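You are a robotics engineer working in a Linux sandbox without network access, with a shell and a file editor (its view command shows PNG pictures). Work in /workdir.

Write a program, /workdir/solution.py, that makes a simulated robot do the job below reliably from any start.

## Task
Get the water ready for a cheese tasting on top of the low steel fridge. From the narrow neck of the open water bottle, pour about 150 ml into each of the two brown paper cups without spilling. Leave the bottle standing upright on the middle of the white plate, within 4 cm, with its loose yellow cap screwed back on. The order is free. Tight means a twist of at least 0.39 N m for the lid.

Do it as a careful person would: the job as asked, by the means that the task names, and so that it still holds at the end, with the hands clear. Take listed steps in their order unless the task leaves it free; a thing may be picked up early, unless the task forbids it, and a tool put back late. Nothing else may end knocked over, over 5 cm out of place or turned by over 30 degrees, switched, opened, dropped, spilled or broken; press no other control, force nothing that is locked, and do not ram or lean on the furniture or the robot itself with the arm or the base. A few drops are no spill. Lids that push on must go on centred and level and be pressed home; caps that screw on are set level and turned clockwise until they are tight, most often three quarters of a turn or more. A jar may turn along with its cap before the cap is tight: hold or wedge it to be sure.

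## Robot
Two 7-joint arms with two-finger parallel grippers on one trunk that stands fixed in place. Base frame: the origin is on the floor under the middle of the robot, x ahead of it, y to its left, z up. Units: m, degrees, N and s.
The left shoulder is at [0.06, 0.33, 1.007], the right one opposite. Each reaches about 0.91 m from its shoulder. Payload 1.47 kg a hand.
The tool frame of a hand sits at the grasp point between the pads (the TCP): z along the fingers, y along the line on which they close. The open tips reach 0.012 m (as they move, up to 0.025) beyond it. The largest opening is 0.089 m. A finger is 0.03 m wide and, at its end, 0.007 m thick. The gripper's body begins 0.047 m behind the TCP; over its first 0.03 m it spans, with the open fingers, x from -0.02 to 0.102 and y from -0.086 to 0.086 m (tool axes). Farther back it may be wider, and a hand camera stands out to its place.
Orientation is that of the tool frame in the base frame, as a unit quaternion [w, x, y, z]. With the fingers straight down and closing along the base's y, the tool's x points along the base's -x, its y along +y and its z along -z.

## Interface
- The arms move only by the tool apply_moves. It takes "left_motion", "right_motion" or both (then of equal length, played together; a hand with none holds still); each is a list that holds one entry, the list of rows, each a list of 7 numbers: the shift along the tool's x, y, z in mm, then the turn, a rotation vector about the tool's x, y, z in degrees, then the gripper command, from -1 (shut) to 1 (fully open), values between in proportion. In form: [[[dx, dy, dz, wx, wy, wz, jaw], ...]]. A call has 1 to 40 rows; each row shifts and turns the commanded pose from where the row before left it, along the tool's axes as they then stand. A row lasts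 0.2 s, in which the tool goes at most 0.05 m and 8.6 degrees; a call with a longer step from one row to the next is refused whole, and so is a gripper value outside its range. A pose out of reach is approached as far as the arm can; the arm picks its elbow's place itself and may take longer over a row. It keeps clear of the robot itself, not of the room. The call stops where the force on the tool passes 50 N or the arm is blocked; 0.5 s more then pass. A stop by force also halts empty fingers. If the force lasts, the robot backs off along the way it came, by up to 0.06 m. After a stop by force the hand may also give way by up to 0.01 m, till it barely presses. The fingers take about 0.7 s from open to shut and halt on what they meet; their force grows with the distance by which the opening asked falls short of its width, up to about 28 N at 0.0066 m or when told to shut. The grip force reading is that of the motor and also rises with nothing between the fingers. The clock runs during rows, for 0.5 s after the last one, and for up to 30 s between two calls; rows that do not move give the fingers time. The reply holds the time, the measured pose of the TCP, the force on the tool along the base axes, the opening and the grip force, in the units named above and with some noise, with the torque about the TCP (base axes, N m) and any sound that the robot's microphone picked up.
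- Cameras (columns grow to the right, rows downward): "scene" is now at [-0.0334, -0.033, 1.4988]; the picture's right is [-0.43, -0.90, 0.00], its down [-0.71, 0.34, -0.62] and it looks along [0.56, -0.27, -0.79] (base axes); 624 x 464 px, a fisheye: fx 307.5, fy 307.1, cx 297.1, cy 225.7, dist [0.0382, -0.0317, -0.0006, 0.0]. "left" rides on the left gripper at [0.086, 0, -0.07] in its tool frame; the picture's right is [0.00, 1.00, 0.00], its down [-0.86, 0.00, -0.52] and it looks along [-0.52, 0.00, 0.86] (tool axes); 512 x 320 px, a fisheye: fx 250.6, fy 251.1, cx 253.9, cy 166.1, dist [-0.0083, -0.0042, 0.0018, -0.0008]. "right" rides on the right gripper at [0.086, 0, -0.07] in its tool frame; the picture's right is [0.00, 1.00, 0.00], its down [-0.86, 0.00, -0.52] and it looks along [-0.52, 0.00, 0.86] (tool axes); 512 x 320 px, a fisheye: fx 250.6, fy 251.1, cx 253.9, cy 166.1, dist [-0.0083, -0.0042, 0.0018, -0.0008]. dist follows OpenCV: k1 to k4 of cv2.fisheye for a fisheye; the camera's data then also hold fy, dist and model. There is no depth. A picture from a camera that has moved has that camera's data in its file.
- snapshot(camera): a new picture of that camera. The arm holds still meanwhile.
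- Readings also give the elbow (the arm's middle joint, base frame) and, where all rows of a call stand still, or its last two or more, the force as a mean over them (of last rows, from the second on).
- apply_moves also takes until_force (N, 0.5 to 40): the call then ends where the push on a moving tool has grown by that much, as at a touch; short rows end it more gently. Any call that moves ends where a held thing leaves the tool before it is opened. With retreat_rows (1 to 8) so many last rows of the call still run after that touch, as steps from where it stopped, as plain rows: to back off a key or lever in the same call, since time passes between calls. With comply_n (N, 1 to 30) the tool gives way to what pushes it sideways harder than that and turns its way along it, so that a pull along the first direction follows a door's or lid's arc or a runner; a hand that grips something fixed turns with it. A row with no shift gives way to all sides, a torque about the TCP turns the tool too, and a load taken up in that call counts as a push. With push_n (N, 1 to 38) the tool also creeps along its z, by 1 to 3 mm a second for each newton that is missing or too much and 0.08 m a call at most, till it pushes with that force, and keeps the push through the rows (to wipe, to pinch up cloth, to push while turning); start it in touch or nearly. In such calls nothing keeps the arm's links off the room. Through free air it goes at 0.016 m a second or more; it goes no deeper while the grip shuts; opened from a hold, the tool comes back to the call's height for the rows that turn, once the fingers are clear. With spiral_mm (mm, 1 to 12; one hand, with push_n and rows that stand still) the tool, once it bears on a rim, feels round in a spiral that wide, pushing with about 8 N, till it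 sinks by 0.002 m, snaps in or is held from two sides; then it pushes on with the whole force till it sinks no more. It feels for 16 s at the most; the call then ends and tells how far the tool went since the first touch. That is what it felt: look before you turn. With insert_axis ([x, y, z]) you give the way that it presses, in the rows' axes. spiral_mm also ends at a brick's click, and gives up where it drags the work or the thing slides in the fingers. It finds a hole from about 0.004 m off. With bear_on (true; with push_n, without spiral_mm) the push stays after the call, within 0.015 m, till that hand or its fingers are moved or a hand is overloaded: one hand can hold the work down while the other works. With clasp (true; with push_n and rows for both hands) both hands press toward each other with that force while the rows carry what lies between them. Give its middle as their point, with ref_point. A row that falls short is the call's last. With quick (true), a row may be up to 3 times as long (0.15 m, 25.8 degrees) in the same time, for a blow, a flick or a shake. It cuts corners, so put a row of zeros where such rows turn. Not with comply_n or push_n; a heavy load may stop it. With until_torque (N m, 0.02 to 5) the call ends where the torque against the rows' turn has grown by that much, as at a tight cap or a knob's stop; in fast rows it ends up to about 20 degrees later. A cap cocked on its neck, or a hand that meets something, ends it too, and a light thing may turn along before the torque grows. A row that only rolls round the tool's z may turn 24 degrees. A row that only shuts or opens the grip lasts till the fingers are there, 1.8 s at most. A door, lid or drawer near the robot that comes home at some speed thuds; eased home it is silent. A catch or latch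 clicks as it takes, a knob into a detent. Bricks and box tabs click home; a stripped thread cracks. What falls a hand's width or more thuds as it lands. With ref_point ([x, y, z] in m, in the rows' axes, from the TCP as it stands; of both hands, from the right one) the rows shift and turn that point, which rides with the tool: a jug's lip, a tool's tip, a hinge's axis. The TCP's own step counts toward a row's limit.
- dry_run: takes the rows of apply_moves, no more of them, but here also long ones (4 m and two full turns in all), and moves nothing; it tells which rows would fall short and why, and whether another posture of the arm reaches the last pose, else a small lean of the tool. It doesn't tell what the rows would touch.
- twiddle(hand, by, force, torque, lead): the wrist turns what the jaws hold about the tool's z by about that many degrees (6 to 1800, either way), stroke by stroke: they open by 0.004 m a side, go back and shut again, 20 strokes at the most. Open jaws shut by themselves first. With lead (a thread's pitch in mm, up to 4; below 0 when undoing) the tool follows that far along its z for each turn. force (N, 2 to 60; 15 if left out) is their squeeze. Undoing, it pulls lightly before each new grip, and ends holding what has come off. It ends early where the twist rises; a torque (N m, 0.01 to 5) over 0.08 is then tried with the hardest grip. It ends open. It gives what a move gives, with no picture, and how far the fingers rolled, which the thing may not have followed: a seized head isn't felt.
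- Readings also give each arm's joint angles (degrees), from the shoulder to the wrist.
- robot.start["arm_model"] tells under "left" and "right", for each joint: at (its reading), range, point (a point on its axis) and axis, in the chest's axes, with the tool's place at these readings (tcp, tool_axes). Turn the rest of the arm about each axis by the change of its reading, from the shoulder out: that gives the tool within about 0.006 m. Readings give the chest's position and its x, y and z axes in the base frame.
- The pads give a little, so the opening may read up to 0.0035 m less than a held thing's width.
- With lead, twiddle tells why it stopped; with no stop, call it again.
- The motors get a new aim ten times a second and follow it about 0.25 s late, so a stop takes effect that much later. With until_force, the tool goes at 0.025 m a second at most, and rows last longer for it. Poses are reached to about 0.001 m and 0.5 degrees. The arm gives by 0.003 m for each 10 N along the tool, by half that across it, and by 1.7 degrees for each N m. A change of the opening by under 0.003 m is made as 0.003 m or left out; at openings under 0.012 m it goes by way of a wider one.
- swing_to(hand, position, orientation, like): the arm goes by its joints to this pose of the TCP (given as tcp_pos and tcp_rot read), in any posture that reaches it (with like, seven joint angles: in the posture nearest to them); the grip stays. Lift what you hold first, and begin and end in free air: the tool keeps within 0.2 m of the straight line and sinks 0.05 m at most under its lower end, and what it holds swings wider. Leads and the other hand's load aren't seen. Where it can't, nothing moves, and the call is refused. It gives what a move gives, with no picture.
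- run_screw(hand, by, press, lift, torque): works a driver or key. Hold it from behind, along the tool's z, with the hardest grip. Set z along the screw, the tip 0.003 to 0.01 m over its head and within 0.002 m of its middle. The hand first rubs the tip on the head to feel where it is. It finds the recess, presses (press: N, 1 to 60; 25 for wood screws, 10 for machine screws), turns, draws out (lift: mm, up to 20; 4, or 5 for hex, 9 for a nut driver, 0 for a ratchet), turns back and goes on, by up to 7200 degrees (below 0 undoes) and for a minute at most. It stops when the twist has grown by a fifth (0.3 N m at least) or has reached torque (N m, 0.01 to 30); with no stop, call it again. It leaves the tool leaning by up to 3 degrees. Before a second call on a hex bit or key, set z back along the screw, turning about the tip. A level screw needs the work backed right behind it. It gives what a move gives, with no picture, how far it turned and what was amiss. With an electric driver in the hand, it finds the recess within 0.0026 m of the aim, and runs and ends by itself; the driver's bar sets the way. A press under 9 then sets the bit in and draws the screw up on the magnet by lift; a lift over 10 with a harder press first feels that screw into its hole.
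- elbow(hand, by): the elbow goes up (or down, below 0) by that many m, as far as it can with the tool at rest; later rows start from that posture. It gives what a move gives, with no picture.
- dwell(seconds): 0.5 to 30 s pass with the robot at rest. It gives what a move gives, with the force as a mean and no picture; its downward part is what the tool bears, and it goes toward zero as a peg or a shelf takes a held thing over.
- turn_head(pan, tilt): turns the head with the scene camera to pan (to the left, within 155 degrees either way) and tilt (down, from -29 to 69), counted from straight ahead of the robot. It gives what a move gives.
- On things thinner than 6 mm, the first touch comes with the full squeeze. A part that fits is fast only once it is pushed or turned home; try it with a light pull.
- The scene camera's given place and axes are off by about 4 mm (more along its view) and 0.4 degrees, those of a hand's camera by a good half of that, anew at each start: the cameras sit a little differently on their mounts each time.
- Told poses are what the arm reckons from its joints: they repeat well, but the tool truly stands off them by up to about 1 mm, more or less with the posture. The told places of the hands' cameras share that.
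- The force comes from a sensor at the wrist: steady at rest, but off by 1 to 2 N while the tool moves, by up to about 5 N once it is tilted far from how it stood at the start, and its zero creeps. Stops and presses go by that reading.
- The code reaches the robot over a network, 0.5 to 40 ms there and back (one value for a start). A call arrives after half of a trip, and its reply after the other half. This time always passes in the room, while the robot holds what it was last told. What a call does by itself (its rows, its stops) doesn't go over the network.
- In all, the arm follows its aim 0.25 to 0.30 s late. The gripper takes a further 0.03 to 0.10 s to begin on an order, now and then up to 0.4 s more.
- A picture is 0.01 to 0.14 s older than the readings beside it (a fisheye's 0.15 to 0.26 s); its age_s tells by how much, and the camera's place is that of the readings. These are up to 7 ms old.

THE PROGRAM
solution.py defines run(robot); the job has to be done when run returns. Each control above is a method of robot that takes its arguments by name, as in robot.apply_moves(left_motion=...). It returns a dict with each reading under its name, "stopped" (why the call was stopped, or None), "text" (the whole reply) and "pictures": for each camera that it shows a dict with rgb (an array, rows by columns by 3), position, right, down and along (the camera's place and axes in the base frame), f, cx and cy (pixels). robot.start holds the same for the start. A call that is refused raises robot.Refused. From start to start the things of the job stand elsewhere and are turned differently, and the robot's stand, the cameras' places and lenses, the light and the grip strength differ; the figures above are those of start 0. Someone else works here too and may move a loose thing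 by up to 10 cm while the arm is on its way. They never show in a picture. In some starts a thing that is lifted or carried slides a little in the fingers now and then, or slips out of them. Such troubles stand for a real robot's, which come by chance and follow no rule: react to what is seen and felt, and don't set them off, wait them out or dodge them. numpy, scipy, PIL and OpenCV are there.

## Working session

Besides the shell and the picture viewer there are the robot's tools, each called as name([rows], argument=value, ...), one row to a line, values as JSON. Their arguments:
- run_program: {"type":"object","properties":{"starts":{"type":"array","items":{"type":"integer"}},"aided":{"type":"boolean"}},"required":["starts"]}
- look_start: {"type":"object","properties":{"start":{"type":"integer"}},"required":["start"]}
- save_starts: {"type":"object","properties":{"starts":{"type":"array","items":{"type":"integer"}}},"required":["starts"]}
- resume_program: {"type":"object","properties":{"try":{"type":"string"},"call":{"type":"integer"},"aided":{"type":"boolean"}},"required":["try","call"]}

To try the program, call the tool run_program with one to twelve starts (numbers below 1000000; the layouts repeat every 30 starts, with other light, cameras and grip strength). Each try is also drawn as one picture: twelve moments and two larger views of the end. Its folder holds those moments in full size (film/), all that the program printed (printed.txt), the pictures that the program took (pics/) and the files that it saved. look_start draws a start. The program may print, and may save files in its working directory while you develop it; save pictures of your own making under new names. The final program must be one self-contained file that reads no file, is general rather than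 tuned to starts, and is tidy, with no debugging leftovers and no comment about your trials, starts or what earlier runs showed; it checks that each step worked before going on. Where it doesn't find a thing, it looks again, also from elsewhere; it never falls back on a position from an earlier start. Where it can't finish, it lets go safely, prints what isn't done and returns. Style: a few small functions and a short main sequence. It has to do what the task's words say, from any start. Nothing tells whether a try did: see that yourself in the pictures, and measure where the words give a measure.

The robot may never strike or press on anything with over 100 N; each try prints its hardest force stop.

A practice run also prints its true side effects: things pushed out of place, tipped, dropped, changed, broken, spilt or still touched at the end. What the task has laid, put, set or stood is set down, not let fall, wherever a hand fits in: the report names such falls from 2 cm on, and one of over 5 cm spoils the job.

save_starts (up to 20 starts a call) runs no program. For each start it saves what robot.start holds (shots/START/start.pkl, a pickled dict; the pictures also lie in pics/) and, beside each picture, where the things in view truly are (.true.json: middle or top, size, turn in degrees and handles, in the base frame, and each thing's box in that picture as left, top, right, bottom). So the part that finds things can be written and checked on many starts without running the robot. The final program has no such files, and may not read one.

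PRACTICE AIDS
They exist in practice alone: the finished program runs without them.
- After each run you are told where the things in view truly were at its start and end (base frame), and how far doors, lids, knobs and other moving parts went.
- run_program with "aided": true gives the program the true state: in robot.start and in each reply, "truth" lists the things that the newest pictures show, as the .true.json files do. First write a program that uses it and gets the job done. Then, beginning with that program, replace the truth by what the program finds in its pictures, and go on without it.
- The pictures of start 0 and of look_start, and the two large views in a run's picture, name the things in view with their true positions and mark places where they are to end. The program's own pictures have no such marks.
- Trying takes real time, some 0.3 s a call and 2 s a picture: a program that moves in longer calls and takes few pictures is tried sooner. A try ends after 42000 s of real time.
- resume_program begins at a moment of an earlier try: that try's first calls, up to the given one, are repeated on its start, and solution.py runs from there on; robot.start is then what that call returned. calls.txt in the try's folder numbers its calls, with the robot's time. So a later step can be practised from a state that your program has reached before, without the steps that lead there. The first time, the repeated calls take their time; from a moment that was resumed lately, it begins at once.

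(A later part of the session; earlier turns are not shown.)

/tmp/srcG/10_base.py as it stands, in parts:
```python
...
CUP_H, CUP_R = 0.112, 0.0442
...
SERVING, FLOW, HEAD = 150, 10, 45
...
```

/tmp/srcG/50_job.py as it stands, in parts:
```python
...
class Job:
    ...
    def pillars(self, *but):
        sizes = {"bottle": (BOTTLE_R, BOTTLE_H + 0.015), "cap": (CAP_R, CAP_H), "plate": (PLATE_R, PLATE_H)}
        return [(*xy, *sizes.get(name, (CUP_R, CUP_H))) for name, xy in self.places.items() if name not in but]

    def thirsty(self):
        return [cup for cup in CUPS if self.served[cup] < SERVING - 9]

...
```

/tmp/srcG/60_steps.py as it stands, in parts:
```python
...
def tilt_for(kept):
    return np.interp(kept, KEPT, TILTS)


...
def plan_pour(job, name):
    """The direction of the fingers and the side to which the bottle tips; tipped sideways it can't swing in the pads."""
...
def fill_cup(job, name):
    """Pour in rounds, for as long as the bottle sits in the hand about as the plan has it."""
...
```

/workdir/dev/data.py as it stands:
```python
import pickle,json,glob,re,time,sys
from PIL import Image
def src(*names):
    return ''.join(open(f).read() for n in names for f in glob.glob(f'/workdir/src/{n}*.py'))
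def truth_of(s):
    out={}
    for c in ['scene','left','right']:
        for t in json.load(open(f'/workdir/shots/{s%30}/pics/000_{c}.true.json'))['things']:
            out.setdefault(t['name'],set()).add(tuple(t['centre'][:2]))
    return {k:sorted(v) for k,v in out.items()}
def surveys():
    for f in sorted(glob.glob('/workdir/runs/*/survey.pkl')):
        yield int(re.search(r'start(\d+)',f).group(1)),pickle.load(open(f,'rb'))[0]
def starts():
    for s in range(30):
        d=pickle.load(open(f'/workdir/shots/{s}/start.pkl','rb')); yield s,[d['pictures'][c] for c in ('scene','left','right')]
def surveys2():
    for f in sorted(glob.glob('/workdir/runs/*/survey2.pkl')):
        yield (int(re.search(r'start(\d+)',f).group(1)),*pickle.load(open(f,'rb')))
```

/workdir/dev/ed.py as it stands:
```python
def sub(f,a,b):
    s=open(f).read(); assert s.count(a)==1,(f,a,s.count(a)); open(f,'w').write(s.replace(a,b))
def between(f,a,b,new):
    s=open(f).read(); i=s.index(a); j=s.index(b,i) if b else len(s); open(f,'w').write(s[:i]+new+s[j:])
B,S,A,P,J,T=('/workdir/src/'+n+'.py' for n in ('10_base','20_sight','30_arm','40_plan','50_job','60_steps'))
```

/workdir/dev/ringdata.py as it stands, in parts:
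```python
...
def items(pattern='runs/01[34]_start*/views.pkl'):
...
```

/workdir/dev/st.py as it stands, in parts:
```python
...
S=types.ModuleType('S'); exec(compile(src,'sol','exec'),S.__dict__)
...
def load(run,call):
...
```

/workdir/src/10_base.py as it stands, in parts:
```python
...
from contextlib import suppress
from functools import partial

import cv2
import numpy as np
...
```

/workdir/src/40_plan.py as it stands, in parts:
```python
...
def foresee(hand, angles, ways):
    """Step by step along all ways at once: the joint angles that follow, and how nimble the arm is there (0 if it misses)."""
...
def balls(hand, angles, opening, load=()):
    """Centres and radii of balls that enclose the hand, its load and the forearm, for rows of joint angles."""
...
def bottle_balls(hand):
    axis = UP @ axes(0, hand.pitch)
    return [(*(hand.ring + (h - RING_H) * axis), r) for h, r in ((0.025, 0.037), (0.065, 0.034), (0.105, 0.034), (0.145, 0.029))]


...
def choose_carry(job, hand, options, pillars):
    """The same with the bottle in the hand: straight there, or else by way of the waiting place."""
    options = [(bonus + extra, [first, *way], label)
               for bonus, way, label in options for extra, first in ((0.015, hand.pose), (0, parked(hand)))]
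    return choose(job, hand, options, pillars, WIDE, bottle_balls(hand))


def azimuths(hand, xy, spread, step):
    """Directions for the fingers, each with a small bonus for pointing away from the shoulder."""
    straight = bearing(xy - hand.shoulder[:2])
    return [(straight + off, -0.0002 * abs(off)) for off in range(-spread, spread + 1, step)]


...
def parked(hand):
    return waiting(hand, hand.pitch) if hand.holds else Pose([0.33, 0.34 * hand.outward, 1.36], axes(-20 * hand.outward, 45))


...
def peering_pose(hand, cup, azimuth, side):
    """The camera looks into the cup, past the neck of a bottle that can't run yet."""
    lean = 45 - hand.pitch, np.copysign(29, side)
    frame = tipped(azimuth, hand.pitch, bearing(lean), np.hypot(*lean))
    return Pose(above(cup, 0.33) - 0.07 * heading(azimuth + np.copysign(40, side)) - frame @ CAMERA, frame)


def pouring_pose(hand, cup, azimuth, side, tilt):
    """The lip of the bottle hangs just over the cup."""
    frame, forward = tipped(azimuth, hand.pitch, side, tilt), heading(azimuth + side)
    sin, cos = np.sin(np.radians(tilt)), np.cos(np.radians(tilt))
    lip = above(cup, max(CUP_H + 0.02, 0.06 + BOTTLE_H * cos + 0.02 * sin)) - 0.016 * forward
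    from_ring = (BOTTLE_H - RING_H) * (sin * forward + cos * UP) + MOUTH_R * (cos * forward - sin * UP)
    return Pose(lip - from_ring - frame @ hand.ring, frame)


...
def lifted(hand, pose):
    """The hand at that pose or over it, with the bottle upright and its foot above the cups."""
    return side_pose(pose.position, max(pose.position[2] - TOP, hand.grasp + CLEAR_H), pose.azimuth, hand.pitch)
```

```bash
cd /workdir; cat src/50_job.py src/60_steps.py
```

```text
# ---------------------------------------------------------------- knowing where things are

class Job:
    """The hands, the places of the things that stand on the top, and how far the work has come."""

    def __init__(self, robot):
        readings = dict(robot.start)
        self.left, self.right = Hand(robot, "left", readings), Hand(robot, "right", readings)
        self.places, self.front, self.clutter = {}, None, None
        # Millilitres seen in each cup, expected there after the latest pour, and left in the bottle.
        self.served, self.expected, self.in_bottle = dict.fromkeys(CUPS, 0.0), dict.fromkeys(CUPS, 0.0), None
        # The height of what the bottle stands on, and whether the cap is on its neck and tight.
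        self.foot, self.capped, self.tight = 0.0, False, False

    def pillars(self, *but):
        sizes = {"bottle": (BOTTLE_R, BOTTLE_H + 0.015), "cap": (CAP_R, CAP_H), "plate": (PLATE_R, PLATE_H)}
        return [(*xy, *sizes.get(name, (CUP_R, CUP_H))) for name, xy in self.places.items() if name not in but]

    def thirsty(self):
        return [cup for cup in CUPS if self.served[cup] < SERVING - 9]

    def is_on_plate(self):
        return {"bottle", "plate"} <= set(self.places) and np.linalg.norm(self.places["bottle"] - self.places["plate"]) < 0.025

    def undone(self):
        checks = {"cap screwed on": self.tight, "bottle on the plate": self.is_on_plate()}
        return [f"water in the {cup}" for cup in self.thirsty()] + [name for name, done in checks.items() if not done]


def head_view(job):
    return View(job.left.robot.snapshot(camera="scene")["pictures"]["scene"])


def unfold(job):
    """Turn the hand cameras from the trunk to the work."""
    for hand in (job.left, job.right):
        if hand.home is None:
            hand.call("turn_head", pan=0, tilt=45)
            aside = [0.36, 0.28 * hand.outward, 1.27]
            hand.go(Pose(aside, hand.pose.axes), Pose(aside, axes(-100 * hand.outward, 80)), parked(hand))
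            hand.home = hand["joint angles"]


def search(views, score, step, apart_from=()):
    whole_top = grid((0.66, 0.02), 0.56, step)[int(0.2 / step):-int(0.2 / step)]
    return peak(views, score, whole_top, apart_from)


def find_things(job, views):
    """Name to (place, score over the least that counts) for all that should stand on the top."""
    cups = []
    for _ in CUPS:
        rough, quality = search(views, cup_score, 0.01, [xy for xy, _ in cups])
        xy, rim = peak(views, rim_score, grid(rough, 0.03, 0.002))
        cups.append((xy, (quality + rim) / 0.8))
    if set(CUPS) <= set(job.places):
        cups.sort(key=lambda cup: np.subtract(*(np.linalg.norm(cup[0] - job.places[name]) for name in CUPS)))
    found = dict(zip(CUPS, cups))
    standing = partial(roughly, partial(closed_score if job.capped else bottle_score, foot=job.foot))
    for name, score, step, least in (("plate", plate_score, 0.008, 0.5), ("cap", cap_score, 0.005, 0.25),
                                     ("bottle", standing, 0.005, 0.28)):
        if name not in (job.left.holds, job.right.holds) and not (name == "cap" and job.capped):
            xy, quality = search(views, score, step)
            found[name] = xy, quality / least
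    return found


def survey(job):
    """Look over the top from several places, and from further ones while something is missing; whether all was found."""
    for x, z, pitch in ((0.41, 1.27, 28), (0.48, 1.33, 45), (0.36, 1.22, 15)):
        views = []
        for hand in (job.left, job.right):
            stations = [Pose([x, y * hand.outward, z], axes(-80 * y * hand.outward, pitch)) for y in (0.25, 0.1)]
            for pose in [] if hand.holds else [*stations, parked(hand)]:
                hand.go(pose)
                views.append(hand.look())
        views.append(head_view(job))
        found = find_things(job, views)
        missing = [name for name, (_, quality) in found.items() if quality < 1]
        job.places.update({name: xy for name, (xy, quality) in found.items() if quality >= 1})
        if not missing:
            if job.clutter is None:
                job.front = front_edge(views)
                job.clutter = cKDTree(clutter_points(views, job.front, job.pillars()))
            return True
        print("Not seen:", ", ".join(missing))
    return False


def locate(views, score, guess, least, name):
    """The exact place of a thing that should be near the guess."""
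    rough, quality = peak(views, score, grid(guess, 0.03, 0.001))
    if quality < least or np.linalg.norm(rough - guess) > 0.02:
        raise Trouble(f"the {name} is not where it was")
    return peak(views, score, grid(rough, 0.0015, 0.0003))[0]


def approach(job, hand, name, poses, score, least):
    """Go through the poses, following the thing by sight; how far from its planned place it is."""
    planned, shift = job.places[name], np.zeros(3)
    for pose in poses:
        hand.go(pose.moved(shift))
        job.places[name] = locate([hand.look()], score, planned, least, name)
        shift = np.append(job.places[name] - planned, 0)
    return shift


def bottle_axes(hand):
    """Forward, left and up of the held bottle; the grip presses it oval."""
    narrow = min(1, (hand["grip_width"] + 0.003) / (2 * BOTTLE_R))
    return hand.pose.axes @ axes(0, hand.pitch).T * [narrow ** -0.6, narrow, 1]


def find_ring(hand, view):
    """Note where the tool has the ring of the held bottle; whether it was seen."""
    frame, ring = bottle_axes(hand), hand.ring_place
    for reach, step, gap in (((0.021, 0.006, 0.03), 0.0015, 0.001), ((0.003, 0.0012, 0.0012), 0.0003, 0.0005)):
        offsets = np.stack(np.meshgrid(*(np.arange(-r, r + step / 2, step) for r in reach)), -1)
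        ring, quality = peak([view], partial(band_score, frame=frame, gap=gap), ring + offsets @ frame.T)
    if quality > 0.33:
        hand.ring = hand.pose.local(ring)
    return quality > 0.33


def sits_well(job, hand, view):
    """Keep track of a bottle that slides and swings between the pads; whether the grip is still good."""
    if job.tight:
        neck = np.array([RING_R * heading(angle) - 0.016 * UP for angle in range(120, 241, 10)])
        return mean(view.read(view.yellow, hand.ring_place + neck @ bottle_axes(hand).T)) < 0.25
    lean = bearing(hand.ring[::2])
    seen = find_ring(hand, view)
    hand.pitch += 0.7 * (lean - bearing(hand.ring[::2]))
    return seen and hand.grasp < SLID_H and hand.pitch < SLID_PITCH


# ---------------------------------------------------------------- moving things

def reach_bottle(job, hand, grips):
    """Bring the open fingers round the standing bottle."""
    xy = job.places["bottle"]
    options = [(bonus - 0.0007 * grip[0], way_to_bottle(hand, xy, job.foot, azimuth, *grip), grip[0])
               for azimuth, bonus in azimuths(hand, xy, 72, 3) for grip in grips]
    (first, *way), hand.pitch = choose(job, hand, options, job.pillars("bottle"), WIDE)
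    hand.opening = WIDE
    hand.go(first)
    shift = approach(job, hand, "bottle", way[:2], partial(closed_score if job.capped else ring_score, foot=job.foot), 0.4)
    hand.go(*(pose.moved(shift) for pose in way[2:4]), speed=0.4)


def grip_bottle(job, hand):
    hand.close_on("bottle", 2 * BOTTLE_R, BOTTLE_SQUEEZE)
    hand.ring = hand.pose.local(above(job.places["bottle"], job.foot + RING_H))
    if not job.tight and not find_ring(hand, hand.look()):
        raise Trouble("the bottle does not sit right in the hand")


def take_bottle(job, hand):
    """Lift the bottle; the first time, weigh its water."""
    reach_bottle(job, hand, LIFTING_GRIPS)
    bare = hand.weight()
    grip_bottle(job, hand)
    hand.go(hand.origin.moved(0.03 * UP), speed=0.3)
    if not sits_well(job, hand, hand.look()):
        hand.feel(hand.origin)
        raise Trouble("the bottle slid as it was lifted")
    del job.places["bottle"]
    job.in_bottle = job.in_bottle or max((hand.weight() - bare - 0.3) / 0.00981, 2 * SERVING)
    carry(job, hand, lifted(hand, hand.pose))


def keep_hold(job, hand, view):
    """A bottle that has slid too far is stood down close by, for a new grip."""
    if not sits_well(job, hand, view):
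        hand.go(lifted(hand, hand.pose), speed=0.7)
        stand_bottle(job, hand, haste=0.15)
        raise Trouble("the bottle slid in the hand")


def carry(job, hand, *poses):
    for pose in poses:
        if hand.pose.gap(pose)[0] > 0.002:
            hand.go(pose, speed=0.7)
            keep_hold(job, hand, hand.look())


def fetch_bottle(job):
    """Into the right hand; where other things are in its way, the left hand brings the bottle out first."""
    if room_to_grip(job, [(job.places["bottle"], job.foot)], LIFTING_GRIPS)[0] < 0.014:
        take_bottle(job, job.left)
        stand_bottle(job, job.left)
    take_bottle(job, job.right)


def free_spots(job):
    """Places near the front of the top that the left hand can reach from above, and that leave it room at the cap."""
    spots = [np.array([job.front + x, y]) for x in (0.06, 0.1, 0.14, 0.18) for y in np.arange(-0.08, 0.3, 0.03)]
    return [xy for xy in spots if np.linalg.norm(xy - job.left.shoulder[:2]) < 0.58
            and all(np.linalg.norm(xy - job.places[name]) > 0.145 for name in ("plate", "cap") if name in job.places)]


def bottle_spots(job):
    """Where the bottle may stand, as bonus, place and height: the plate, or while it is open wherever it can be gripped."""
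    if job.tight:
        return [(0, job.places["plate"], PLATE_FLOOR)]
    spots = [(job.places["plate"], PLATE_FLOOR), *((xy, 0) for xy in free_spots(job))]
    gaps = room_to_grip(job, spots, LIFTING_GRIPS if job.thirsty() else STEADYING_GRIPS)
    return [(roomy(gap) + 0.035 * (foot > 0 and gap > 0.014), xy, foot) for gap, (xy, foot) in zip(gaps, spots)]


def stand_bottle(job, hand, haste=0.0):
    """Set the bottle down and let go; with haste, nearer places count for more."""
    options = [(bonus + extra - haste * np.linalg.norm(xy - hand.pose.position[:2]),
                [standing_pose(hand, xy, height, azimuth) for height in (CLEAR_H, foot)], (xy, foot, azimuth))
               for bonus, xy, foot in bottle_spots(job) for azimuth, extra in azimuths(hand, xy, 50, 10)]
    (*way, _), (xy, foot, azimuth) = choose_carry(job, hand, options, job.pillars("plate"))
    hand.go(*way, speed=0.7)
    sits_well(job, hand, hand.look())
    if foot:
        locate([job.left.look(), job.right.look(), head_view(job)], plate_score, xy, 0.3, "plate")
    hand.set_down(standing_pose(hand, xy, foot, azimuth))
    job.places["bottle"], job.foot = xy, foot
    withdraw(job, hand)


def withdraw(job, hand):
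    """Up and out of the way; a bottle that stands is let go, a lifted thing stays in the hand."""
    if hand.holds and (hand.holds in job.places or not hand.is_full()):
        hand.let_go()
    if hand.holds == "bottle":
        hand.play(hand.rows([lifted(hand, hand.pose)], 0.7))
    elif hand.pose.gap(parked(hand))[0] > 0.01:
        away = max(TOP + 0.32 - hand.pose.position[2], 0.05) * UP - 0.05 * heading(hand.pose.azimuth)
        hand.play(hand.rows([hand.pose.moved(0.03 * UP), hand.pose.moved(away)], 0.8))
    park(hand)


def park(hand):
    """Back to the posture that all ways start from: straight if that leads there, else by the joints. A load stays level."""
    goal = parked(hand)
    angles, nimble = zip(*foresee(hand, hand["joint angles"], [[goal]]))
    if hand.holds or hand.is_home(angles[-1][0]) and np.min(nimble) > 0.015 and hand.can_follow([goal]):
        hand.go(goal, speed=0.7 if hand.holds else 1)
        if hand.holds or hand.is_home(hand["joint angles"]):
            return
    try:
        hand.swing(goal)
    except hand.robot.Refused:
        hand.go(Pose([0.55, 0.15 * hand.outward, 1.33], axes(0, 45)))
        hand.swing(goal)


# ---------------------------------------------------------------- pouring

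def tilt_for(kept):
    return np.interp(kept, KEPT, TILTS)


def pour(job, name, stance, amount):
    """Tip the bottle at the pace of a thin, even stream till about that much has left it."""
    if job.in_bottle < KEPT[0]:
        raise Trouble("the bottle is empty")
    hand, ready = job.right, tilt_for(job.in_bottle + 20) - 6
    pose_at = partial(pouring_pose, hand, job.places[name], *stance)
    running = tilt_for(job.in_bottle - HEAD - np.arange(0, amount, 0.2 * FLOW))
    hand.go(pose_at(ready), speed=0.6)
    job.in_bottle, job.expected[name] = job.in_bottle - amount, job.served[name] + amount
    hand.go(*map(pose_at, [*np.arange(ready, running[0], 1.2), *running, *(running[-1] - np.arange(2.5, 16, 2.5))]))


def plan_pour(job, name):
    """The direction of the fingers and the side to which the bottle tips; tipped sideways it can't swing in the pads."""
    hand, cup, options = job.right, job.places[name], []
    tilts = tilt_for(job.in_bottle) - 8, tilt_for(job.in_bottle), tilt_for(job.in_bottle - SERVING - HEAD) + 5
    for azimuth, bonus in azimuths(hand, cup, 80, 5):
        for side in (-85, -70, -55, -40, 40, 55, 70, 85):
            peering = peering_pose(hand, cup, azimuth, side)
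            tipping = [pouring_pose(hand, cup, azimuth, side, tilt) for tilt in tilts]
            way = [lifted(hand, peering), peering, *tipping, peering, *tipping, peering, lifted(hand, peering), parked(hand)]
            options.append((bonus + 0.0006 * abs(side), way, (azimuth, side)))
    return choose_carry(job, hand, options, job.pillars(name))


def check_cup(job, name, stance):
    """Look into the cup, for where it is and how much it holds."""
    hand = job.right
    hand.go(peering_pose(hand, job.places[name], *stance), speed=0.6)
    view = hand.look()
    job.places[name] = locate([view], rim_score, job.places[name], 0.62, name)
    if job.expected[name]:
        job.served[name] = water_in_cup(view, job.places[name], job.expected[name])
    keep_hold(job, hand, view)


def fill_cup(job, name):
    """Pour in rounds, for as long as the bottle sits in the hand about as the plan has it."""
    hand = job.right
    way, stance = plan_pour(job, name)
    pitch = hand.pitch
    carry(job, hand, *way[:2])
    check_cup(job, name, stance)
    while name in job.thirsty() and abs(hand.pitch - pitch) < 7:
        missing = SERVING - job.served[name]
        pour(job, name, stance, min(missing, 0.5 * missing + 30))
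        check_cup(job, name, stance)
    carry(job, hand, lifted(hand, hand.pose))


# ---------------------------------------------------------------- closing

def plan_cap(job, spots, pitches):
    """The way down to a cap at one of the spots; at a pitch near 50 degrees the camera is right above it."""
    options = [(bonus - 0.0006 * abs(pitch - 52), way_to_cap(xy, azimuth, pitch), (xy, pitch))
               for xy in spots for azimuth, bonus in azimuths(job.left, xy, 90, 10) for pitch in pitches]
    return choose(job, job.left, options, job.pillars("cap"), CAP_OPENING)


def take_cap(job):
    hand = job.left
    way, (_, hand.pitch) = plan_cap(job, [job.places["cap"]], (42, 52, 62, 75, 90))
    hand.opening = CAP_OPENING
    hand.go(way[0])
    shift = approach(job, hand, "cap", way[1:3], outline_score, 0.4)
    hand.feel(way[3].moved(shift))
    hand.close_on("cap", 2 * CAP_R, CAP_SQUEEZE)
    del job.places["cap"]
    hand.go(way[1].moved(shift), way[0], parked(hand), speed=0.8)


def put_cap_aside(job):
    hand = job.left
    way, (xy, _) = plan_cap(job, free_spots(job)[::2], [hand.pitch])
    hand.go(*way[:2])
    hand.set_down(way[3])
    job.places["cap"] = xy
    withdraw(job, hand)


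def steady_bottle(job):
    """The right hand holds the standing bottle with its camera level with the neck."""
    hand = job.right
    reach_bottle(job, hand, STEADYING_GRIPS)
    grip_bottle(job, hand)


def cap_height(job):
    """What the right camera sees of the cap: the height of its edge above the ring."""
    hand = job.right
    return cap_lift(hand.look(), bottle_axes(hand), hand.ring_place)


def right_arm_pillars(job):
    (centres,), radii = balls(job.right, np.array([job.right["joint angles"]]), 2 * BOTTLE_R)
    return [(x, y, radius, z - TOP + radius) for (x, y, z), radius in zip(centres, radii)]


def seat_cap(job):
    """Line the cap up with the neck in one picture, and set it on."""
    hand, xy, mouth = job.left, job.places["bottle"], job.foot + BOTTLE_H
    options = [(bonus, [cap_pose(xy - 0.052 * heading(azimuth)[:2], mouth + 0.045, azimuth, hand.pitch),
                        cap_pose(xy, mouth + 0.006, azimuth, hand.pitch)], None)
               for azimuth, bonus in azimuths(hand, xy, 70, 10)]
    (aside, over), _ = choose(job, hand, options, job.pillars("bottle") + right_arm_pillars(job), CAP_OPENING)
    for _ in range(3):
        hand.go(aside, speed=0.7)
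        view = hand.look()
        job.places["bottle"] = locate([view], partial(neck_score, foot=job.foot, frame=bottle_axes(job.right)), xy, 0.2, "neck")
        cap = locate([view], partial(outline_score, foot=mouth + 0.045), xy + (aside.position - over.position)[:2], 0.4, "cap")
        lined_up = Pose([*(hand.pose.position[:2] + job.places["bottle"] - cap), over.position[2]], over.axes)
        hand.go(lined_up.moved(0.012 * UP), lined_up, speed=0.4)
        hand.feel(lined_up.moved(-0.025 * UP))
        if cap_height(job) > SEATED:
            hand.play(hand.rows([hand.pose], 1), push_n=8, spiral_mm=5, insert_axis=(-UP @ hand.pose.axes).tolist())
        job.capped = cap_height(job) < SEATED
        if job.capped:
            return hand.let_go()
        hand.go(lined_up.moved(0.012 * UP), speed=0.4)
    raise Trouble("the cap does not go on the neck")


def screw_cap(job):
    """Turn the cap from above till it resists; it is tight if it has also come down to the ring."""
    hand, xy, mouth = job.left, job.places["bottle"], job.foot + BOTTLE_H
    over, hand.opening = side_pose(xy, mouth + 0.055, job.right.pose.azimuth, 90), CAP_OPENING
    hand.go(hand.pose.moved(0.04 * UP), over, speed=0.7)
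    hand.go(over.moved(-0.04 * UP), speed=0.3)
    hand.call("twiddle", hand=hand.side, by=720, force=15, torque=0.5, lead=3)
    resisted = "torque" in str(hand.readings["stopped"])
    hand.go(hand.pose.moved(0.04 * UP))
    height = cap_height(job)
    job.capped, job.tight = height < SEATED, resisted and height < TIGHT
    if not job.tight:
        raise Trouble("the cap is not tight")


# ---------------------------------------------------------------- the job

def put_down(job):
    """Set down what an unfinished step has left in the hands, so that the step starts with a new grip."""
    if job.right.holds and job.thirsty():
        stand_bottle(job, job.right)
    if job.left.holds == "bottle":
        stand_bottle(job, job.left)
    if job.left.holds == "cap":
        put_cap_aside(job)


def close_bottle(job):
    if job.right.holds and np.linalg.norm(job.places["cap"] - job.places["plate"]) < CROWDED:
        withdraw(job, job.right)
        take_cap(job)
    if job.right.holds:
        stand_bottle(job, job.right)
    if "cap" in job.places:
        take_cap(job)
    steady_bottle(job)
    if not job.capped:
        seat_cap(job)
    screw_cap(job)


def work(job):
    if job.thirsty():
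        fetch_bottle(job)
    while job.thirsty():
        fill_cup(job, job.thirsty()[0])
    if not job.tight:
        close_bottle(job)
    elif not job.is_on_plate():
        take_bottle(job, job.left)
        stand_bottle(job, job.left)


def give_up(job):
    """Put what is still held back where it was taken, and clear the hands."""
    for hand in (job.left, job.right):
        with suppress(Trouble, hand.robot.Refused):
            withdraw(job, hand)
            if hand.holds:
                hand.go(hand.origin.moved(0.25 * UP), speed=0.7)
                hand.set_down(hand.origin)
                hand.let_go()
                withdraw(job, hand)
    print("Not done:", ", ".join(job.undone()))


def run(robot):
    job = Job(robot)
    for _ in range(15):
        try:
            unfold(job)
            withdraw(job, job.left)
            withdraw(job, job.right)
            if not survey(job):
                break
            if not job.undone():
                return print("Done:", ", ".join(f"{job.served[cup]:.0f} ml in the {cup}" for cup in CUPS))
            put_down(job)
            work(job)
        except (Trouble, robot.Refused) as trouble:
            print(f"Starting afresh: {trouble}.")
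    give_up(job)
```

```bash
cd /workdir; cat dev/fake.py; echo ------; cat /tmp/w/p3.py; echo ------; cat dev/st.py; echo -----; cat dev/trace.py; echo ----; cat dev/x2.py; echo ----; cat dev/lg.sh; cat dev/show.py
```

```text
import sys; sys.path.insert(0,'dev')
from data import *
from lib0 import Arm,quat2mat,mat2quat
exec(src('10','20','30','40','50','60'))
np.set_printoptions(precision=3,suppress=True,linewidth=200)
from tik import follow
np.set_printoptions(precision=3,suppress=True,linewidth=200)
import os; HUBX,HUBZ=map(float,os.environ.get('HUB','0.55,1.36').split(','))
LAY=pickle.load(open('dev/layouts.pkl','rb'))
class Fake:
    class Refused(Exception): pass
    def __init__(s,n):
        s.start={k:v for k,v in pickle.load(open(f'shots/{n}/start.pkl','rb')).items() if k!='pictures'}; s.A={h:Arm(s.start,h) for h in ('left','right')}
        s.q={h:np.radians(s.start[h+'_joint angles']) for h in s.A}; s.w={h:0.089 for h in s.A}; s.t=0; s.F=0
    def out(s,stopped=None):
        r={'stopped':stopped,'right_mean force':[0,0,s.F],'left_mean force':[0,0,0]}
        for h in s.A:
            p,R,_,_=s.A[h].fk(s.q[h]); r.update({h+'_tcp_pos':list(p),h+'_tcp_rot':mat2quat(R),h+'_joint angles':list(np.degrees(s.q[h])),h+'_grip_width':s.w[h]+0.004*(s.w[h]<0.0501)})
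        return r
    def apply_moves(s,left_motion=None,right_motion=None,**k):
        h='left' if left_motion else 'right'; rows=(left_motion or right_motion)[0]; p,R,_,_=s.A[h].fk(s.q[h]); P=[]
        assert len(rows)<=40
        if 'until_force' in k: rows=rows[:max(1,len(rows)//2)]
        for r in rows:
            assert np.linalg.norm(r[:3])<=50 and np.linalg.norm(r[3:6])<=8.6 and -1<=r[6]<=1
            p=p+R@r[:3]/1000; R=R@turn(np.radians(r[3:6])); P.append(Pose(p,R))
        s.q[h]=follow(s.A[h],s.q[h],P); s.w[h]=(rows[-1][6]+1)/2*WIDE; s.t+=0.2*len(rows)+0.5
        return s.out('force' if 'until_force' in k else None)
    def dry_run(s,left_motion=None,right_motion=None):
        h='left' if left_motion else 'right'; q=s.q[h]; p,R,_,_=s.A[h].fk(q)
        for r in (left_motion or right_motion)[0]:
            p=p+R@r[:3]/1000; R=R@turn(np.radians(r[3:6])); q=follow(s.A[h],q,[Pose(p,R)]); m,d=Pose(*s.A[h].fk(q)[:2]).gap(Pose(p,R))
            if m>0.004 or d>2: OUT.append('(dry)'); return {'text':'fall short'}
        return {'text':'ok'}
    def dwell(s,seconds): s.F=-3.95 if s.w['right']<0.06 else 0; return s.out()
    def swing_to(s,hand,position,orientation,like):
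        q,ok=s.A[hand].ik(np.array(position),quat2mat(orientation),np.radians(like)); H=getattr(JOB,hand); Q=np.degrees(np.linspace(s.q[hand],q,40)); g=room(JOB,*balls(H,Q,H.opening),JOB.pillars()).min(); OUT.append(hand[0]+'sw%d:%d:z%d'%(np.abs(np.degrees(q-s.q[hand])).max(),g*1000,1000*(skeleton(H,Q)[0].position[:,2].min()-TOP))); s.q[hand]=q; s.t+=3; return s.out()
    def turn_head(s,**k): return s.out()
    def twiddle(s,**k): s.w['left']=0.046; return s.out('torque')
Hand.look=lambda s:None
_unfold=unfold
def unfold(job):
    global JOB; JOB=job; _unfold(job)
head_view=lambda job:None
def find_things(job,views):
    P=job.places; f={'first cup':L['cups'][ORDER],'second cup':L['cups'][1-ORDER],'plate':L['plate'],'cap':L['cap'],'bottle':P.get('bottle',L['bottle'])}
    if job.capped or job.left.holds=='cap': del f['cap']
    if job.right.holds or job.left.holds=='bottle': del f['bottle']
    return {k:(v,2) for k,v in f.items()}
front_edge=lambda v:L['front']
clutter_points=lambda *a:L['clutter']
locate=lambda views,score,guess,least,name:guess
find_ring=lambda hand,view:True
water_in_cup=lambda view,xy,e:e
cap_height=lambda job:0.005
_choose=choose; OUT=[]
def choose(job,hand,options,pillars,opening,load=()):
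    t=time.time(); who=sys._getframe(1).f_code.co_name; who=(sys._getframe(2).f_code.co_name if who=='choose_carry' else who).split('_')
    try: way,label=_choose(job,hand,options,pillars,opening,load)
    except Trouble:
        g,sp=rate(job,hand,hand['joint angles'],[o[1] for o in options],pillars,opening,load); OUT.append(f'{who} FAIL gap {g[sp>4].max(initial=-1):.3f} spare {sp[g>0].max(initial=-99):.0f}'); raise
    g,sp=rate(job,hand,hand['joint angles'],[way],pillars,opening,load)
    lab=('plate' if label[1] else np.round(label[0],2)) if who[0]=='stand' else label[1] if who[-1]=='cap' and who[0]=='plan' else '' if label is None else np.round(label).astype(int)
    OUT.append(('^' if len(load) and way[0].position[2]>1.35 else '')+('L' if hand.side=='left' and who[0] in('reach','stand') else '')+f'{who[-1][:4] if who[0]=="plan" else who[0]}{lab}:{g[0]*1000:.0f}/{sp[0]:.0f}'+('!' if g[0]<0.012 or sp[0]<12 else '')); TT.append(time.time()-t)
    return way,label
if __name__=='__main__':
  ORDER=int(sys.argv[1])
  for n in list(map(int,sys.argv[2:])) or range(30):
    L=LAY[n]; F=Fake(n); OUT=[]; TT=[0]; print_=print; print=lambda *a:OUT.append(' '.join(a))
    try: run(F)
    except SystemExit: pass
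    print=print_; print(n,' '.join(OUT),f'{F.t:.0f}s {max(TT):.1f}',flush=True)
------
import sys; sys.path.insert(0,'/workdir/dev')
from st import *
import time
LAY=pickle.load(open('/workdir/dev/layouts.pkl','rb'))
np.set_printoptions(linewidth=250,precision=3,suppress=True)
for run,call,name,n in (('021_start147',68,'first cup',27),('021_start134',52,'second cup',14)):
    job,V=load(run,call); hand=job.right; cup=job.places[name]; job.clutter=S.cKDTree(LAY[n]['clutter'])
    tilts = S.tilt_for(job.in_bottle) - 8, S.tilt_for(job.in_bottle), S.tilt_for(job.in_bottle - 150 - 45) + 5
    azs=[a for a,_ in S.azimuths(hand,cup,80,10)]; sides=(-100,-85, -70, -55, -40,-20,20, 40, 55, 70, 85,100)
    ways=[]
    for az in azs:
        for side in sides:
            p=S.peering_pose(hand,cup,az,side); t=[S.pouring_pose(hand,cup,az,side,x) for x in tilts]
            ways.append([S.parked(hand),S.lifted(hand,p),p,*t,p,*t,p,S.lifted(hand,p),S.parked(hand)])
    t0=time.time(); g,s=S.rate(job,hand,hand['joint angles'],ways,job.pillars(name),S.WIDE,S.bottle_balls(hand)); print(time.time()-t0,tilts)
    print('      ',' '.join(f'{x:8d}' for x in sides))
    for i,az in enumerate(azs): print(f'{az:6.0f}',' '.join(f'{1000*g[i*len(sides)+k]:4.0f}/{s[i*len(sides)+k]:<3.0f}' if s[i*len(sides)+k]>0 else '    .   ' for k in range(len(sides))))
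------
import sys,pickle,glob,numpy as np,types
src=''.join(open(f).read() for f in sorted(glob.glob('/workdir/src/*.py')))
S=types.ModuleType('S'); exec(compile(src,'sol','exec'),S.__dict__)
START=pickle.load(open(sorted(glob.glob('/workdir/shots/*/start.pkl'))[0],'rb'))
class R:
    def __init__(s,start): s.start=start
    def dry_run(s,**k): return {'text':'ok'}
def load(run,call):
    V=pickle.load(open(f'/workdir/runs/{run}/views.pkl','rb')); ST=pickle.load(open(f'/workdir/runs/{run}/state.pkl','rb'))
    st=[s for s in ST if s[0]<=call][-1]; v=[v for v in V if v[0]<=call][-1]
    start=dict(v[2]); start['arm_model']=START['arm_model']
    job=S.Job(R(start)); vars(job).update(st[1])
    for h in (job.left,job.right):
        for k,x in st[2][h.side].items():
            if k=='origin' and x is not None: x=S.Pose(x['position'],x['axes'])
            setattr(h,k,x)
    return job,V
import json,re
from PIL import Image, ImageDraw
RUNS={int(re.search(r'start(\d+)',r).group(1))%30:r for r in sorted(glob.glob('/workdir/runs/019_*')+glob.glob('/workdir/runs/020_*')+glob.glob('/workdir/runs/021_*'))}
def pic(f):
    j=json.load(open(f)); j['rgb']=np.array(Image.open(f[:-5]+'.png').convert('RGB')); return j
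def survey_pics(run):
    return [pic(f) for f in sorted(glob.glob(run+'/pics/*.json'))[3:10]]
-----


import time, pickle, sys, traceback
KNOWN = {}
np.set_printoptions(precision=4, suppress=True, linewidth=250)
LOG = open('log.txt', 'w'); SPY = None; VIEWS = []; STATE = []
def log(*a):
    print(f"[{SPY.n} {SPY.last['clock']:.0f}s]", *a, file=LOG, flush=True)
class Spy:
    def __init__(s, robot):
        s.r = robot; s.start = robot.start; s.Refused = robot.Refused; s.note(robot.start); s.n = 0; s.last = dict(robot.start); s.t0 = time.time()
    def note(s, r):
        for n in set(t['name'] for t in r.get('truth', [])): KNOWN[n] = [t for t in r['truth'] if t['name'] == n]
    def __getattr__(s, name):
        def f(**kw):
            try: r = getattr(s.r, name)(**kw)
            except s.Refused as e:
                log(name, 'REFUSED', str(e)[:300]); raise
            s.note(r); s.n += 1; s.last.update(r)
            if name == 'dry_run':
                if 'fall short' in r['text']: log('dry', r['text'][:200])
            elif name == 'snapshot':
                VIEWS.append((s.n, kw['camera'], {k: v for k, v in s.last.items() if k not in ('pictures', 'text', 'arm_model')}, r['pictures'][kw['camera']], sys._getframe(2).f_code.co_name))
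            else:
                ex = [l for l in r['text'].split('\n') if l and not l.startswith(('left_', 'right_', 'chest', 'head', 'clock', 'left joints', 'right joints'))]
                if ex or r.get('stopped') or name == 'swing_to': log(name, ex)
            return r
        return f
def tr(name):
    return [(t['centre'], t.get('tilt'), t.get('yaw')) for t in KNOWN.get(name, [])]
def traced(name, show, owner=None):
    inner = getattr(owner, name) if owner else globals()[name]
    def f(*a, **k):
        try: r = inner(*a, **k)
        except Exception as e:
            log(name, 'RAISED', repr(e)); raise
        if show: log(name, *show(r, *a))
        return r
    if owner: setattr(owner, name, f)
    else: globals()[name] = f
def hs(h): return (h.side, h['tcp_pos'], 'F', h['contact_force'], 'w', h['grip_width'], h['finger_force'], 'q', np.round(h['joint angles']))
def hook_locate():
    global locate
    inner = locate
    def locate(views, score, guess, least, name):
        r, q = peak(views, score, grid(guess, 0.03, 0.0015))
        log('locate', name, r, round(float(q), 2), 'guess', guess, tr({'cap': 'lid', 'plate': 'tasting plate', 'bottle': 'water bottle', 'neck': 'water bottle'}.get(name, 'paper cup')))
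        return inner(views, score, guess, least, name)
hook_locate()
def hook_go():
    inner = Hand.go
    def go(self, *poses, speed=1.0):
        try: inner(self, *poses, speed=speed)
        except Trouble:
            log('GO FAILED', sys._getframe(1).f_code.co_name, np.round(self.pose.gap(poses[-1]), 3), poses[-1].position, *hs(self)); raise
    Hand.go = go
hook_go()
def show_choice(r, job, hand, options, pillars, opening, load=()):
    g, s = rate(job, hand, hand['joint angles'], [r[0]], pillars, opening, load)
    return [hand.side, 'VIA' if len(load) and r[0][0].position[2] > 1.35 else '', r[1], 'az', round(bearing(r[0][-1].axes[:, 1]) + 90), 'gap', round(g[0] * 1000), 'spare', round(s[0]), 'from', np.round(hand['joint angles'])]
def state(job):
    STATE.append((SPY.n, {k: (dict(v) if isinstance(v, dict) else v) for k, v in vars(job).items() if k not in ('left', 'right')},
                  {h.side: {k: (vars(v) if isinstance(v, Pose) else v) for k, v in vars(h).items() if k not in ('robot', 'readings')} for h in (job.left, job.right)}))
    return []
traced('find_things', lambda r, *a: [{k: (v[0].round(3).tolist(), round(float(v[1]), 2)) for k, v in r.items()}])
traced('survey', lambda r, job: [r, 'front', job.front, 'clutter', job.clutter and job.clutter.n, *state(job)])
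traced('choose', show_choice)
def true_ring(hand):
    b = [t for t in KNOWN.get('water bottle', [])]
    if not b: return []
    ax = UP @ axes(0, hand.pitch); g = 0.1065 - ax @ hand.pose.local(np.array(b[0]['centre']))
    return ['true grasp', round(g * 1000), 'tilt', b[0]['tilt'], 'vs', round(np.degrees(np.arccos((hand.pose.axes @ ax)[2].clip(-1, 1))))]
_peak = peak
def peak(*a):
    global Q
    r = _peak(*a); Q = r[1]; return r
traced('grip_bottle', lambda r, job, hand: [hand.side, 'ring', (hand.ring * 1000).round(1), 'q', round(float(Q), 2), 'grasp', round(hand.grasp * 1000), 'pitch', round(hand.pitch, 1), *true_ring(hand)])
traced('sits_well', lambda r, job, hand, view: [hand.side, r, sys._getframe(2).f_code.co_name, 'q', round(float(Q), 2), 'grasp', round(hand.grasp * 1000), 'pitch', round(hand.pitch, 1), 'w', hand['grip_width'], hand['finger_force'], *true_ring(hand)])
traced('room_to_grip', lambda r, job, spots, grips: [(r * 1000).round()])
traced('park', lambda r, hand: [hand.side, np.round(hand['joint angles'])])
traced('water_in_cup', lambda r, view, xy, e: [round(r), 'expected', round(e)])
traced('pour', lambda r, job, name, stance, amount: [round(amount), 'left', round(job.in_bottle)])
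traced('take_bottle', lambda r, job, hand: [round(job.in_bottle), *hs(hand), *state(job)])
traced('fill_cup', lambda r, job, name: ['served', round(job.served[name]), *hs(job.right), *state(job)])
traced('take_cap', lambda r, job: [tr('lid'), *state(job)])
traced('stand_bottle', lambda r, job, hand: [tr('water bottle'), *state(job)])
traced('steady_bottle', lambda r, job: state(job))
traced('seat_cap', lambda r, job: state(job))
traced('close_on', lambda r, hand, *a: hs(hand), Hand)
traced('let_go', lambda r, hand: [*hs(hand), tr('lid'), tr('water bottle')], Hand)
traced('feel', lambda r, hand, pose: [r, *hs(hand)], Hand)
traced('swing', lambda r, hand, *a: hs(hand), Hand)
traced('cap_height', lambda r, job: [round(r * 1000, 1), tr('lid')])
traced('screw_cap', lambda r, job: [tr('lid'), tr('water bottle'), *state(job)])
_run = run
def run(robot):
    global SPY
    SPY = Spy(robot)
    try: _run(SPY)
    except Exception:
        log(traceback.format_exc()); raise
    finally:
        log('end real', round(time.time() - SPY.t0)); pickle.dump(VIEWS, open('views.pkl', 'wb')); pickle.dump(STATE, open('state.pkl', 'wb'))
----
def pour(job, name, stance, amount):
    hand = job.right
    hand.go(pouring_pose(hand, job.places[name], *stance, 55), speed=0.6)
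    job.expected[name] = job.served[name] + amount
def water_in_cup(view, xy, expected): return expected
----
#!/bin/bash
# lg.sh run [regex]
sed -E 's/np.float64\(([-0-9.e]+)\)/\1/g; s/([0-9]\.[0-9]{4})[0-9]+/\1/g' /workdir/runs/$1/log.txt | grep -E "${2:-.}" | cut -c1-${3:-230}
import sys,pickle,numpy as np
from PIL import Image,ImageDraw
def show(specs,out,cols=3,scale=1.0):
    ims=[]
    for run,calls in specs:
        V=pickle.load(open(f'/workdir/runs/{run}/views.pkl','rb'))
        for v in V:
            if v[0] in calls or (len(v)>4 and v[4] in calls):
                im=Image.fromarray(v[3]['rgb']).resize((int(512*scale),int(320*scale))); ImageDraw.Draw(im).text((4,4),f'{run} {v[0]} {v[1]} {v[4] if len(v)>4 else ""}',fill=(255,0,0)); ims.append(im)
    w,h=ims[0].size; S=Image.new('RGB',(w*cols,h*((len(ims)+cols-1)//cols)))
    for i,im in enumerate(ims): S.paste(im,(i%cols*w,i//cols*h))
    S.save(out)
if __name__=='__main__':
    a=sys.argv[1:]; cols=int(a[0]); scale=float(a[1])
    show([(x.split(':')[0],[int(c) if c.isdigit() else c for c in x.split(':')[1].split(',')]) for x in a[2:]],'/workdir/view/a.png',cols,scale)
```

```bash
cd /workdir; cat > /tmp/w/p4.py <<'EOF'
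import sys; sys.path.insert(0,'/workdir/dev')
from st import *
LAY=pickle.load(open('/workdir/dev/layouts.pkl','rb'))
np.set_printoptions(linewidth=250,precision=3,suppress=True)
job,V=load('021_start147',68); hand=job.right; name='first cup'; cup=job.places[name]; job.clutter=S.cKDTree(LAY[27]['clutter'])
print(job.places, job.in_bottle, hand.pitch, hand.ring, job.front, job.served)
tilts = S.tilt_for(job.in_bottle) - 8, S.tilt_for(job.in_bottle), S.tilt_for(job.in_bottle - 150 - 45) + 5
print(tilts)
for az,side in ((-39,70),(-19,-70),(1,-55),(-19,-40),(-39,40),(21,-70),(21,-85),(41,-85),(-59,85),(1,-20),(11,-40)):
    p=S.peering_pose(hand,cup,az,side); t=[S.pouring_pose(hand,cup,az,side,x) for x in tilts]
    way=[S.parked(hand),S.lifted(hand,p),p,*t]
    worst={}
    low,high=hand.model['range'].T; sp=[]
    for k,(ang,nim) in enumerate(S.foresee(hand,hand['joint angles'],[way])):
        c,r=S.balls(hand,ang,S.WIDE,S.bottle_balls(hand))
        sp.append((round(float(min((ang-low).min(),(high-ang).min()))),round(float(750*nim[0]))))
        for i in range(len(r)):
            cc=c[0,i]; h=cc[2]-S.TOP
            d={n:np.hypot(max(np.linalg.norm(cc[:2]-(x,y))-rad,0),max(h-top,0))-r[i] for n,(x,y,rad,top) in zip([n for n in job.places if n!=name],job.pillars(name))}
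            d['clutter']=job.clutter.query(cc)[0]-0.004-r[i]
            if r[i]>0.039: d['top']=np.hypot(max(job.front-cc[0],0),max(h,0))-r[i]
            for n,v in d.items():
                if v<worst.get(n,(1,))[0]: worst[n]=(v,i,k//16,cc.round(3))
    print(az,side,{n:(round(v[0]*1000),v[1],v[2],v[3]) for n,v in worst.items() if v[0]<0.02}, 'spare',min(s[0] for s in sp),min(s[1] for s in sp), len(r))
EOF
python3 /tmp/w/p4.py; ls runs/021_start147 runs/021_start147/film | head -40
```

```text
{'first cup': array([ 0.848, -0.182]), 'second cup': array([ 0.708, -0.106]), 'plate': array([0.54, 0.34]), 'cap': array([0.715, 0.07 ])} 373.08868501529054 10.002537935632368 [ 0.086  0.002 -0.014] 0.42200000000000015 {'first cup': 0.0, 'second cup': 0.0}
(np.float64(70.27285083248385), np.float64(78.27285083248385), np.float64(92.68140741504313))
-39 70 {'second cup': (-14, 14, 3, array([ 0.732, -0.15 ,  0.985])), 'clutter': (14, 20, 3, array([ 0.711, -0.264,  0.983]))} spare 34 25 31
-19 -70 {'second cup': (-10, 3, 3, array([ 0.761, -0.099,  0.988])), 'clutter': (-12, 19, 4, array([0.845, 0.016, 0.97 ]))} spare 34 20 31
1 -55 {'second cup': (-37, 19, 2, array([ 0.681, -0.101,  0.955]))} spare -30 0 31
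-19 -40 {'second cup': (-16, 1, 4, array([ 0.748, -0.111,  0.982]))} spare 34 24 31
-39 40 {'second cup': (-21, 14, 4, array([ 0.712, -0.097,  0.978])), 'clutter': (3, 22, 5, array([ 0.548, -0.427,  0.936]))} spare -75 0 31
21 -70 {'second cup': (-24, 19, 3, array([ 0.711, -0.05 ,  0.989]))} spare -44 10 31
21 -85 {'second cup': (-31, 4, 4, array([ 0.74 , -0.122,  0.982]))} spare -44 10 31
41 -85 {'second cup': (-37, 19, 3, array([ 0.699, -0.063,  0.979]))} spare 26 45 31
-59 85 {'second cup': (-29, 16, 4, array([ 0.711, -0.125,  0.989]))} spare -16 0 31
1 -20 {'second cup': (-37, 19, 2, array([ 0.681, -0.101,  0.955]))} spare -1297 0 31
11 -40 {'second cup': (-37, 19, 3, array([ 0.682, -0.083,  0.982]))} spare 37 11 31
runs/021_start147:
calls.txt
film
film.png
log.txt
pics
printed.txt
solution.py
state.pkl
views.pkl

runs/021_start147/film:
00_0s.png
01_43s.png
02_97s.png
03_150s.png
04_224s.png
05_314s.png
06_450s.png
07_517s.png
08_594s.png
09_696s.png
10_786s.png
11_893s.png
```

```bash
cd /workdir; cat > /tmp/w/e1.py <<'EOF'
import sys; sys.path.insert(0,'/workdir/dev')
from ed import *
sub(P,'''def pouring_pose(hand, cup, azimuth, side, tilt):
    """The lip of the bottle hangs just over the cup."""''','''def pouring_pose(hand, cup, azimuth, side, rise, tilt):
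    """The lip of the bottle hangs just over the cup, or higher by the rise."""''')
sub(P,"max(CUP_H + 0.02, 0.06","max(CUP_H + 0.02 + rise, 0.06")
between(T,"def plan_pour(job, name):","def check_cup",'''def plan_pour(job, name):
    """The direction of the fingers, the side to which the bottle tips and the rise that clears the other cup.

    Tipped sideways, the bottle can't swing in the pads.
    """
    hand, cup, options = job.right, job.places[name], []
    tilts = tilt_for(job.in_bottle) - 8, tilt_for(job.in_bottle), tilt_for(job.in_bottle - SERVING - HEAD) + 5
    for (azimuth, bonus), side, rise in product(azimuths(hand, cup, 80, 5), (-85, -70, -55, -40, 40, 55, 70, 85), (0, 0.02, 0.04)):
        peering = peering_pose(hand, cup, azimuth, side)
        tipping = [pouring_pose(hand, cup, azimuth, side, rise, tilt) for tilt in tilts]
        way = [lifted(hand, peering), peering, *tipping, peering, *tipping, peering, lifted(hand, peering), parked(hand)]
        options.append((bonus + 0.0006 * abs(side) - 2 * rise, way, (azimuth, side, rise)))
    return choose_carry(job, hand, options, job.pillars(name))


''')
sub(T,"peering_pose(hand, job.places[name], *stance), speed","peering_pose(hand, job.places[name], *stance[:2]), speed")
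sub(B,"from functools import partial\n","from functools import partial\nfrom itertools import product\n")
sub(T,"fill_cup(job, job.thirsty()[0])","fill_cup(job, min(job.thirsty(), key=lambda cup: np.linalg.norm(job.places[cup] - job.right.shoulder[:2])))")
EOF
python3 /tmp/w/e1.py
sed -i "s/else np.round(label).astype(int)/else np.round(np.array(label)*([1,1,1000] if np.size(label)==3 else 1)).astype(int)/; s/s.F=-3.95 if/s.F=-(0.3+0.00981*float(os.environ.get('ML',372))) if/" dev/fake.py
nproc; (for k in 0 1 2; do OMP_NUM_THREADS=1 ML=400 timeout 550 python3 dev/fake.py 0 $(seq $k 3 29) > /tmp/w/f$k.txt 2>&1 & done; wait); cat /tmp/w/f[012].txt | sort -n | sed -E 's/(reach|stand|cap|seat)[^:]*:[-0-9]+\/[-0-9]+ //g; s/[lr]sw[^ ]* //g' | cut -c1-220
```

```text
2
         ~~~^^^
    try: run(F)
  File "/workdir/dev/fake.py", line 70, in <module>
  File "<string>", line 1002, in work
  File "<string>", line 1031, in run
  File "<string>", line 700, in sits_well
  File "<string>", line 734, in take_bottle
0 pour[ 45 -85   0]:26/30 pour[ 49 -85   0]:57/30 Done: 150 ml in the first cup, 150 ml in the second cup 194s 18.3
AttributeError: 'NoneType' object has no attribute 'read'
Traceback (most recent call last):
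1 pour[-13 -85   0]:87/13 pour[ 51 -85   0]:35/14 cap62:9/55! Done: 150 ml in the first cup, 150 ml in the second cup 191s 20.1
3 LLpour[ 84 -85   0]:92/34 ^pour[  4 -55   0]:15/16 Done: 150 ml in the first cup, 150 ml in the second cup 228s 15.5
4 LLpour[ 91 -85   0]:92/32 pour[29 55  0]:23/26 Done: 150 ml in the first cup, 150 ml in the second cup 223s 14.9
6 LLpour[ 80 -85   0]:96/30 pour[ 87 -70   0]:31/30 Done: 150 ml in the first cup, 150 ml in the second cup 217s 13.1
7 pour[ 48 -85   0]:52/32 pour[ 67 -85   0]:57/31 Done: 150 ml in the first cup, 150 ml in the second cup 193s 13.2
9 pour[ 76 -85   0]:91/32 pour[ 62 -70   0]:32/32 Done: 150 ml in the first cup, 150 ml in the second cup 197s 13.5
10 pour[ 17 -85   0]:33/18 pour[ 17 -85   0]:23/14 Done: 150 ml in the first cup, 150 ml in the second cup 191s 12.7
12 LLpour[  9 -85   0]:30/14 pour[ 27 -85   0]:26/13 ^Done: 150 ml in the first cup, 150 ml in the second cup 222s 12.9
13 pour[-33  85   0]:21/30 pour[ 49 -85   0]:42/24 Done: 150 ml in the first cup, 150 ml in the second cup 194s 13.2
15 pour[57 85  0]:31/29 pour[ 57 -85   0]:31/38 ^Done: 150 ml in the first cup, 150 ml in the second cup 200s 14.4
16 ^pour[ 82 -85   0]:50/33 pour[ 68 -70   0]:26/33 ^Done: 150 ml in the first cup, 150 ml in the second cup 195s 13.6
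18 LLpour[ 74 -85   0]:96/31 pour[ 58 -70   0]:27/33 Done: 150 ml in the first cup, 150 ml in the second cup 223s 13.0
19 pour[26 85  0]:71/21 pour[ 47 -70   0]:26/25 ^Done: 150 ml in the first cup, 150 ml in the second cup 201s 14.3
21 pour[ 50 -85   0]:31/26 pour[ 45 -85   0]:31/26 Done: 150 ml in the first cup, 150 ml in the second cup 197s 14.9
22 LLpour[ 92 -85   0]:92/32 pour[ 36 -85   0]:27/13 Done: 150 ml in the first cup, 150 ml in the second cup 223s 14.2
24 pour[ 19 -85   0]:29/21 pour[ 45 -85   0]:58/21 Done: 150 ml in the first cup, 150 ml in the second cup 196s 12.8
25 pour[ 83 -85   0]:89/30 pour[76 40  0]:26/28 Done: 150 ml in the first cup, 150 ml in the second cup 194s 13.9
27 pour[ 54 -85   0]:89/36 ^pour[-19  85  40]:14/19 Done: 150 ml in the first cup, 150 ml in the second cup 198s 14.5
28 pour[ 62 -85   0]:66/32 pour[ 34 -85   0]:50/20 Done: 150 ml in the first cup, 150 ml in the second cup 193s 12.2
```

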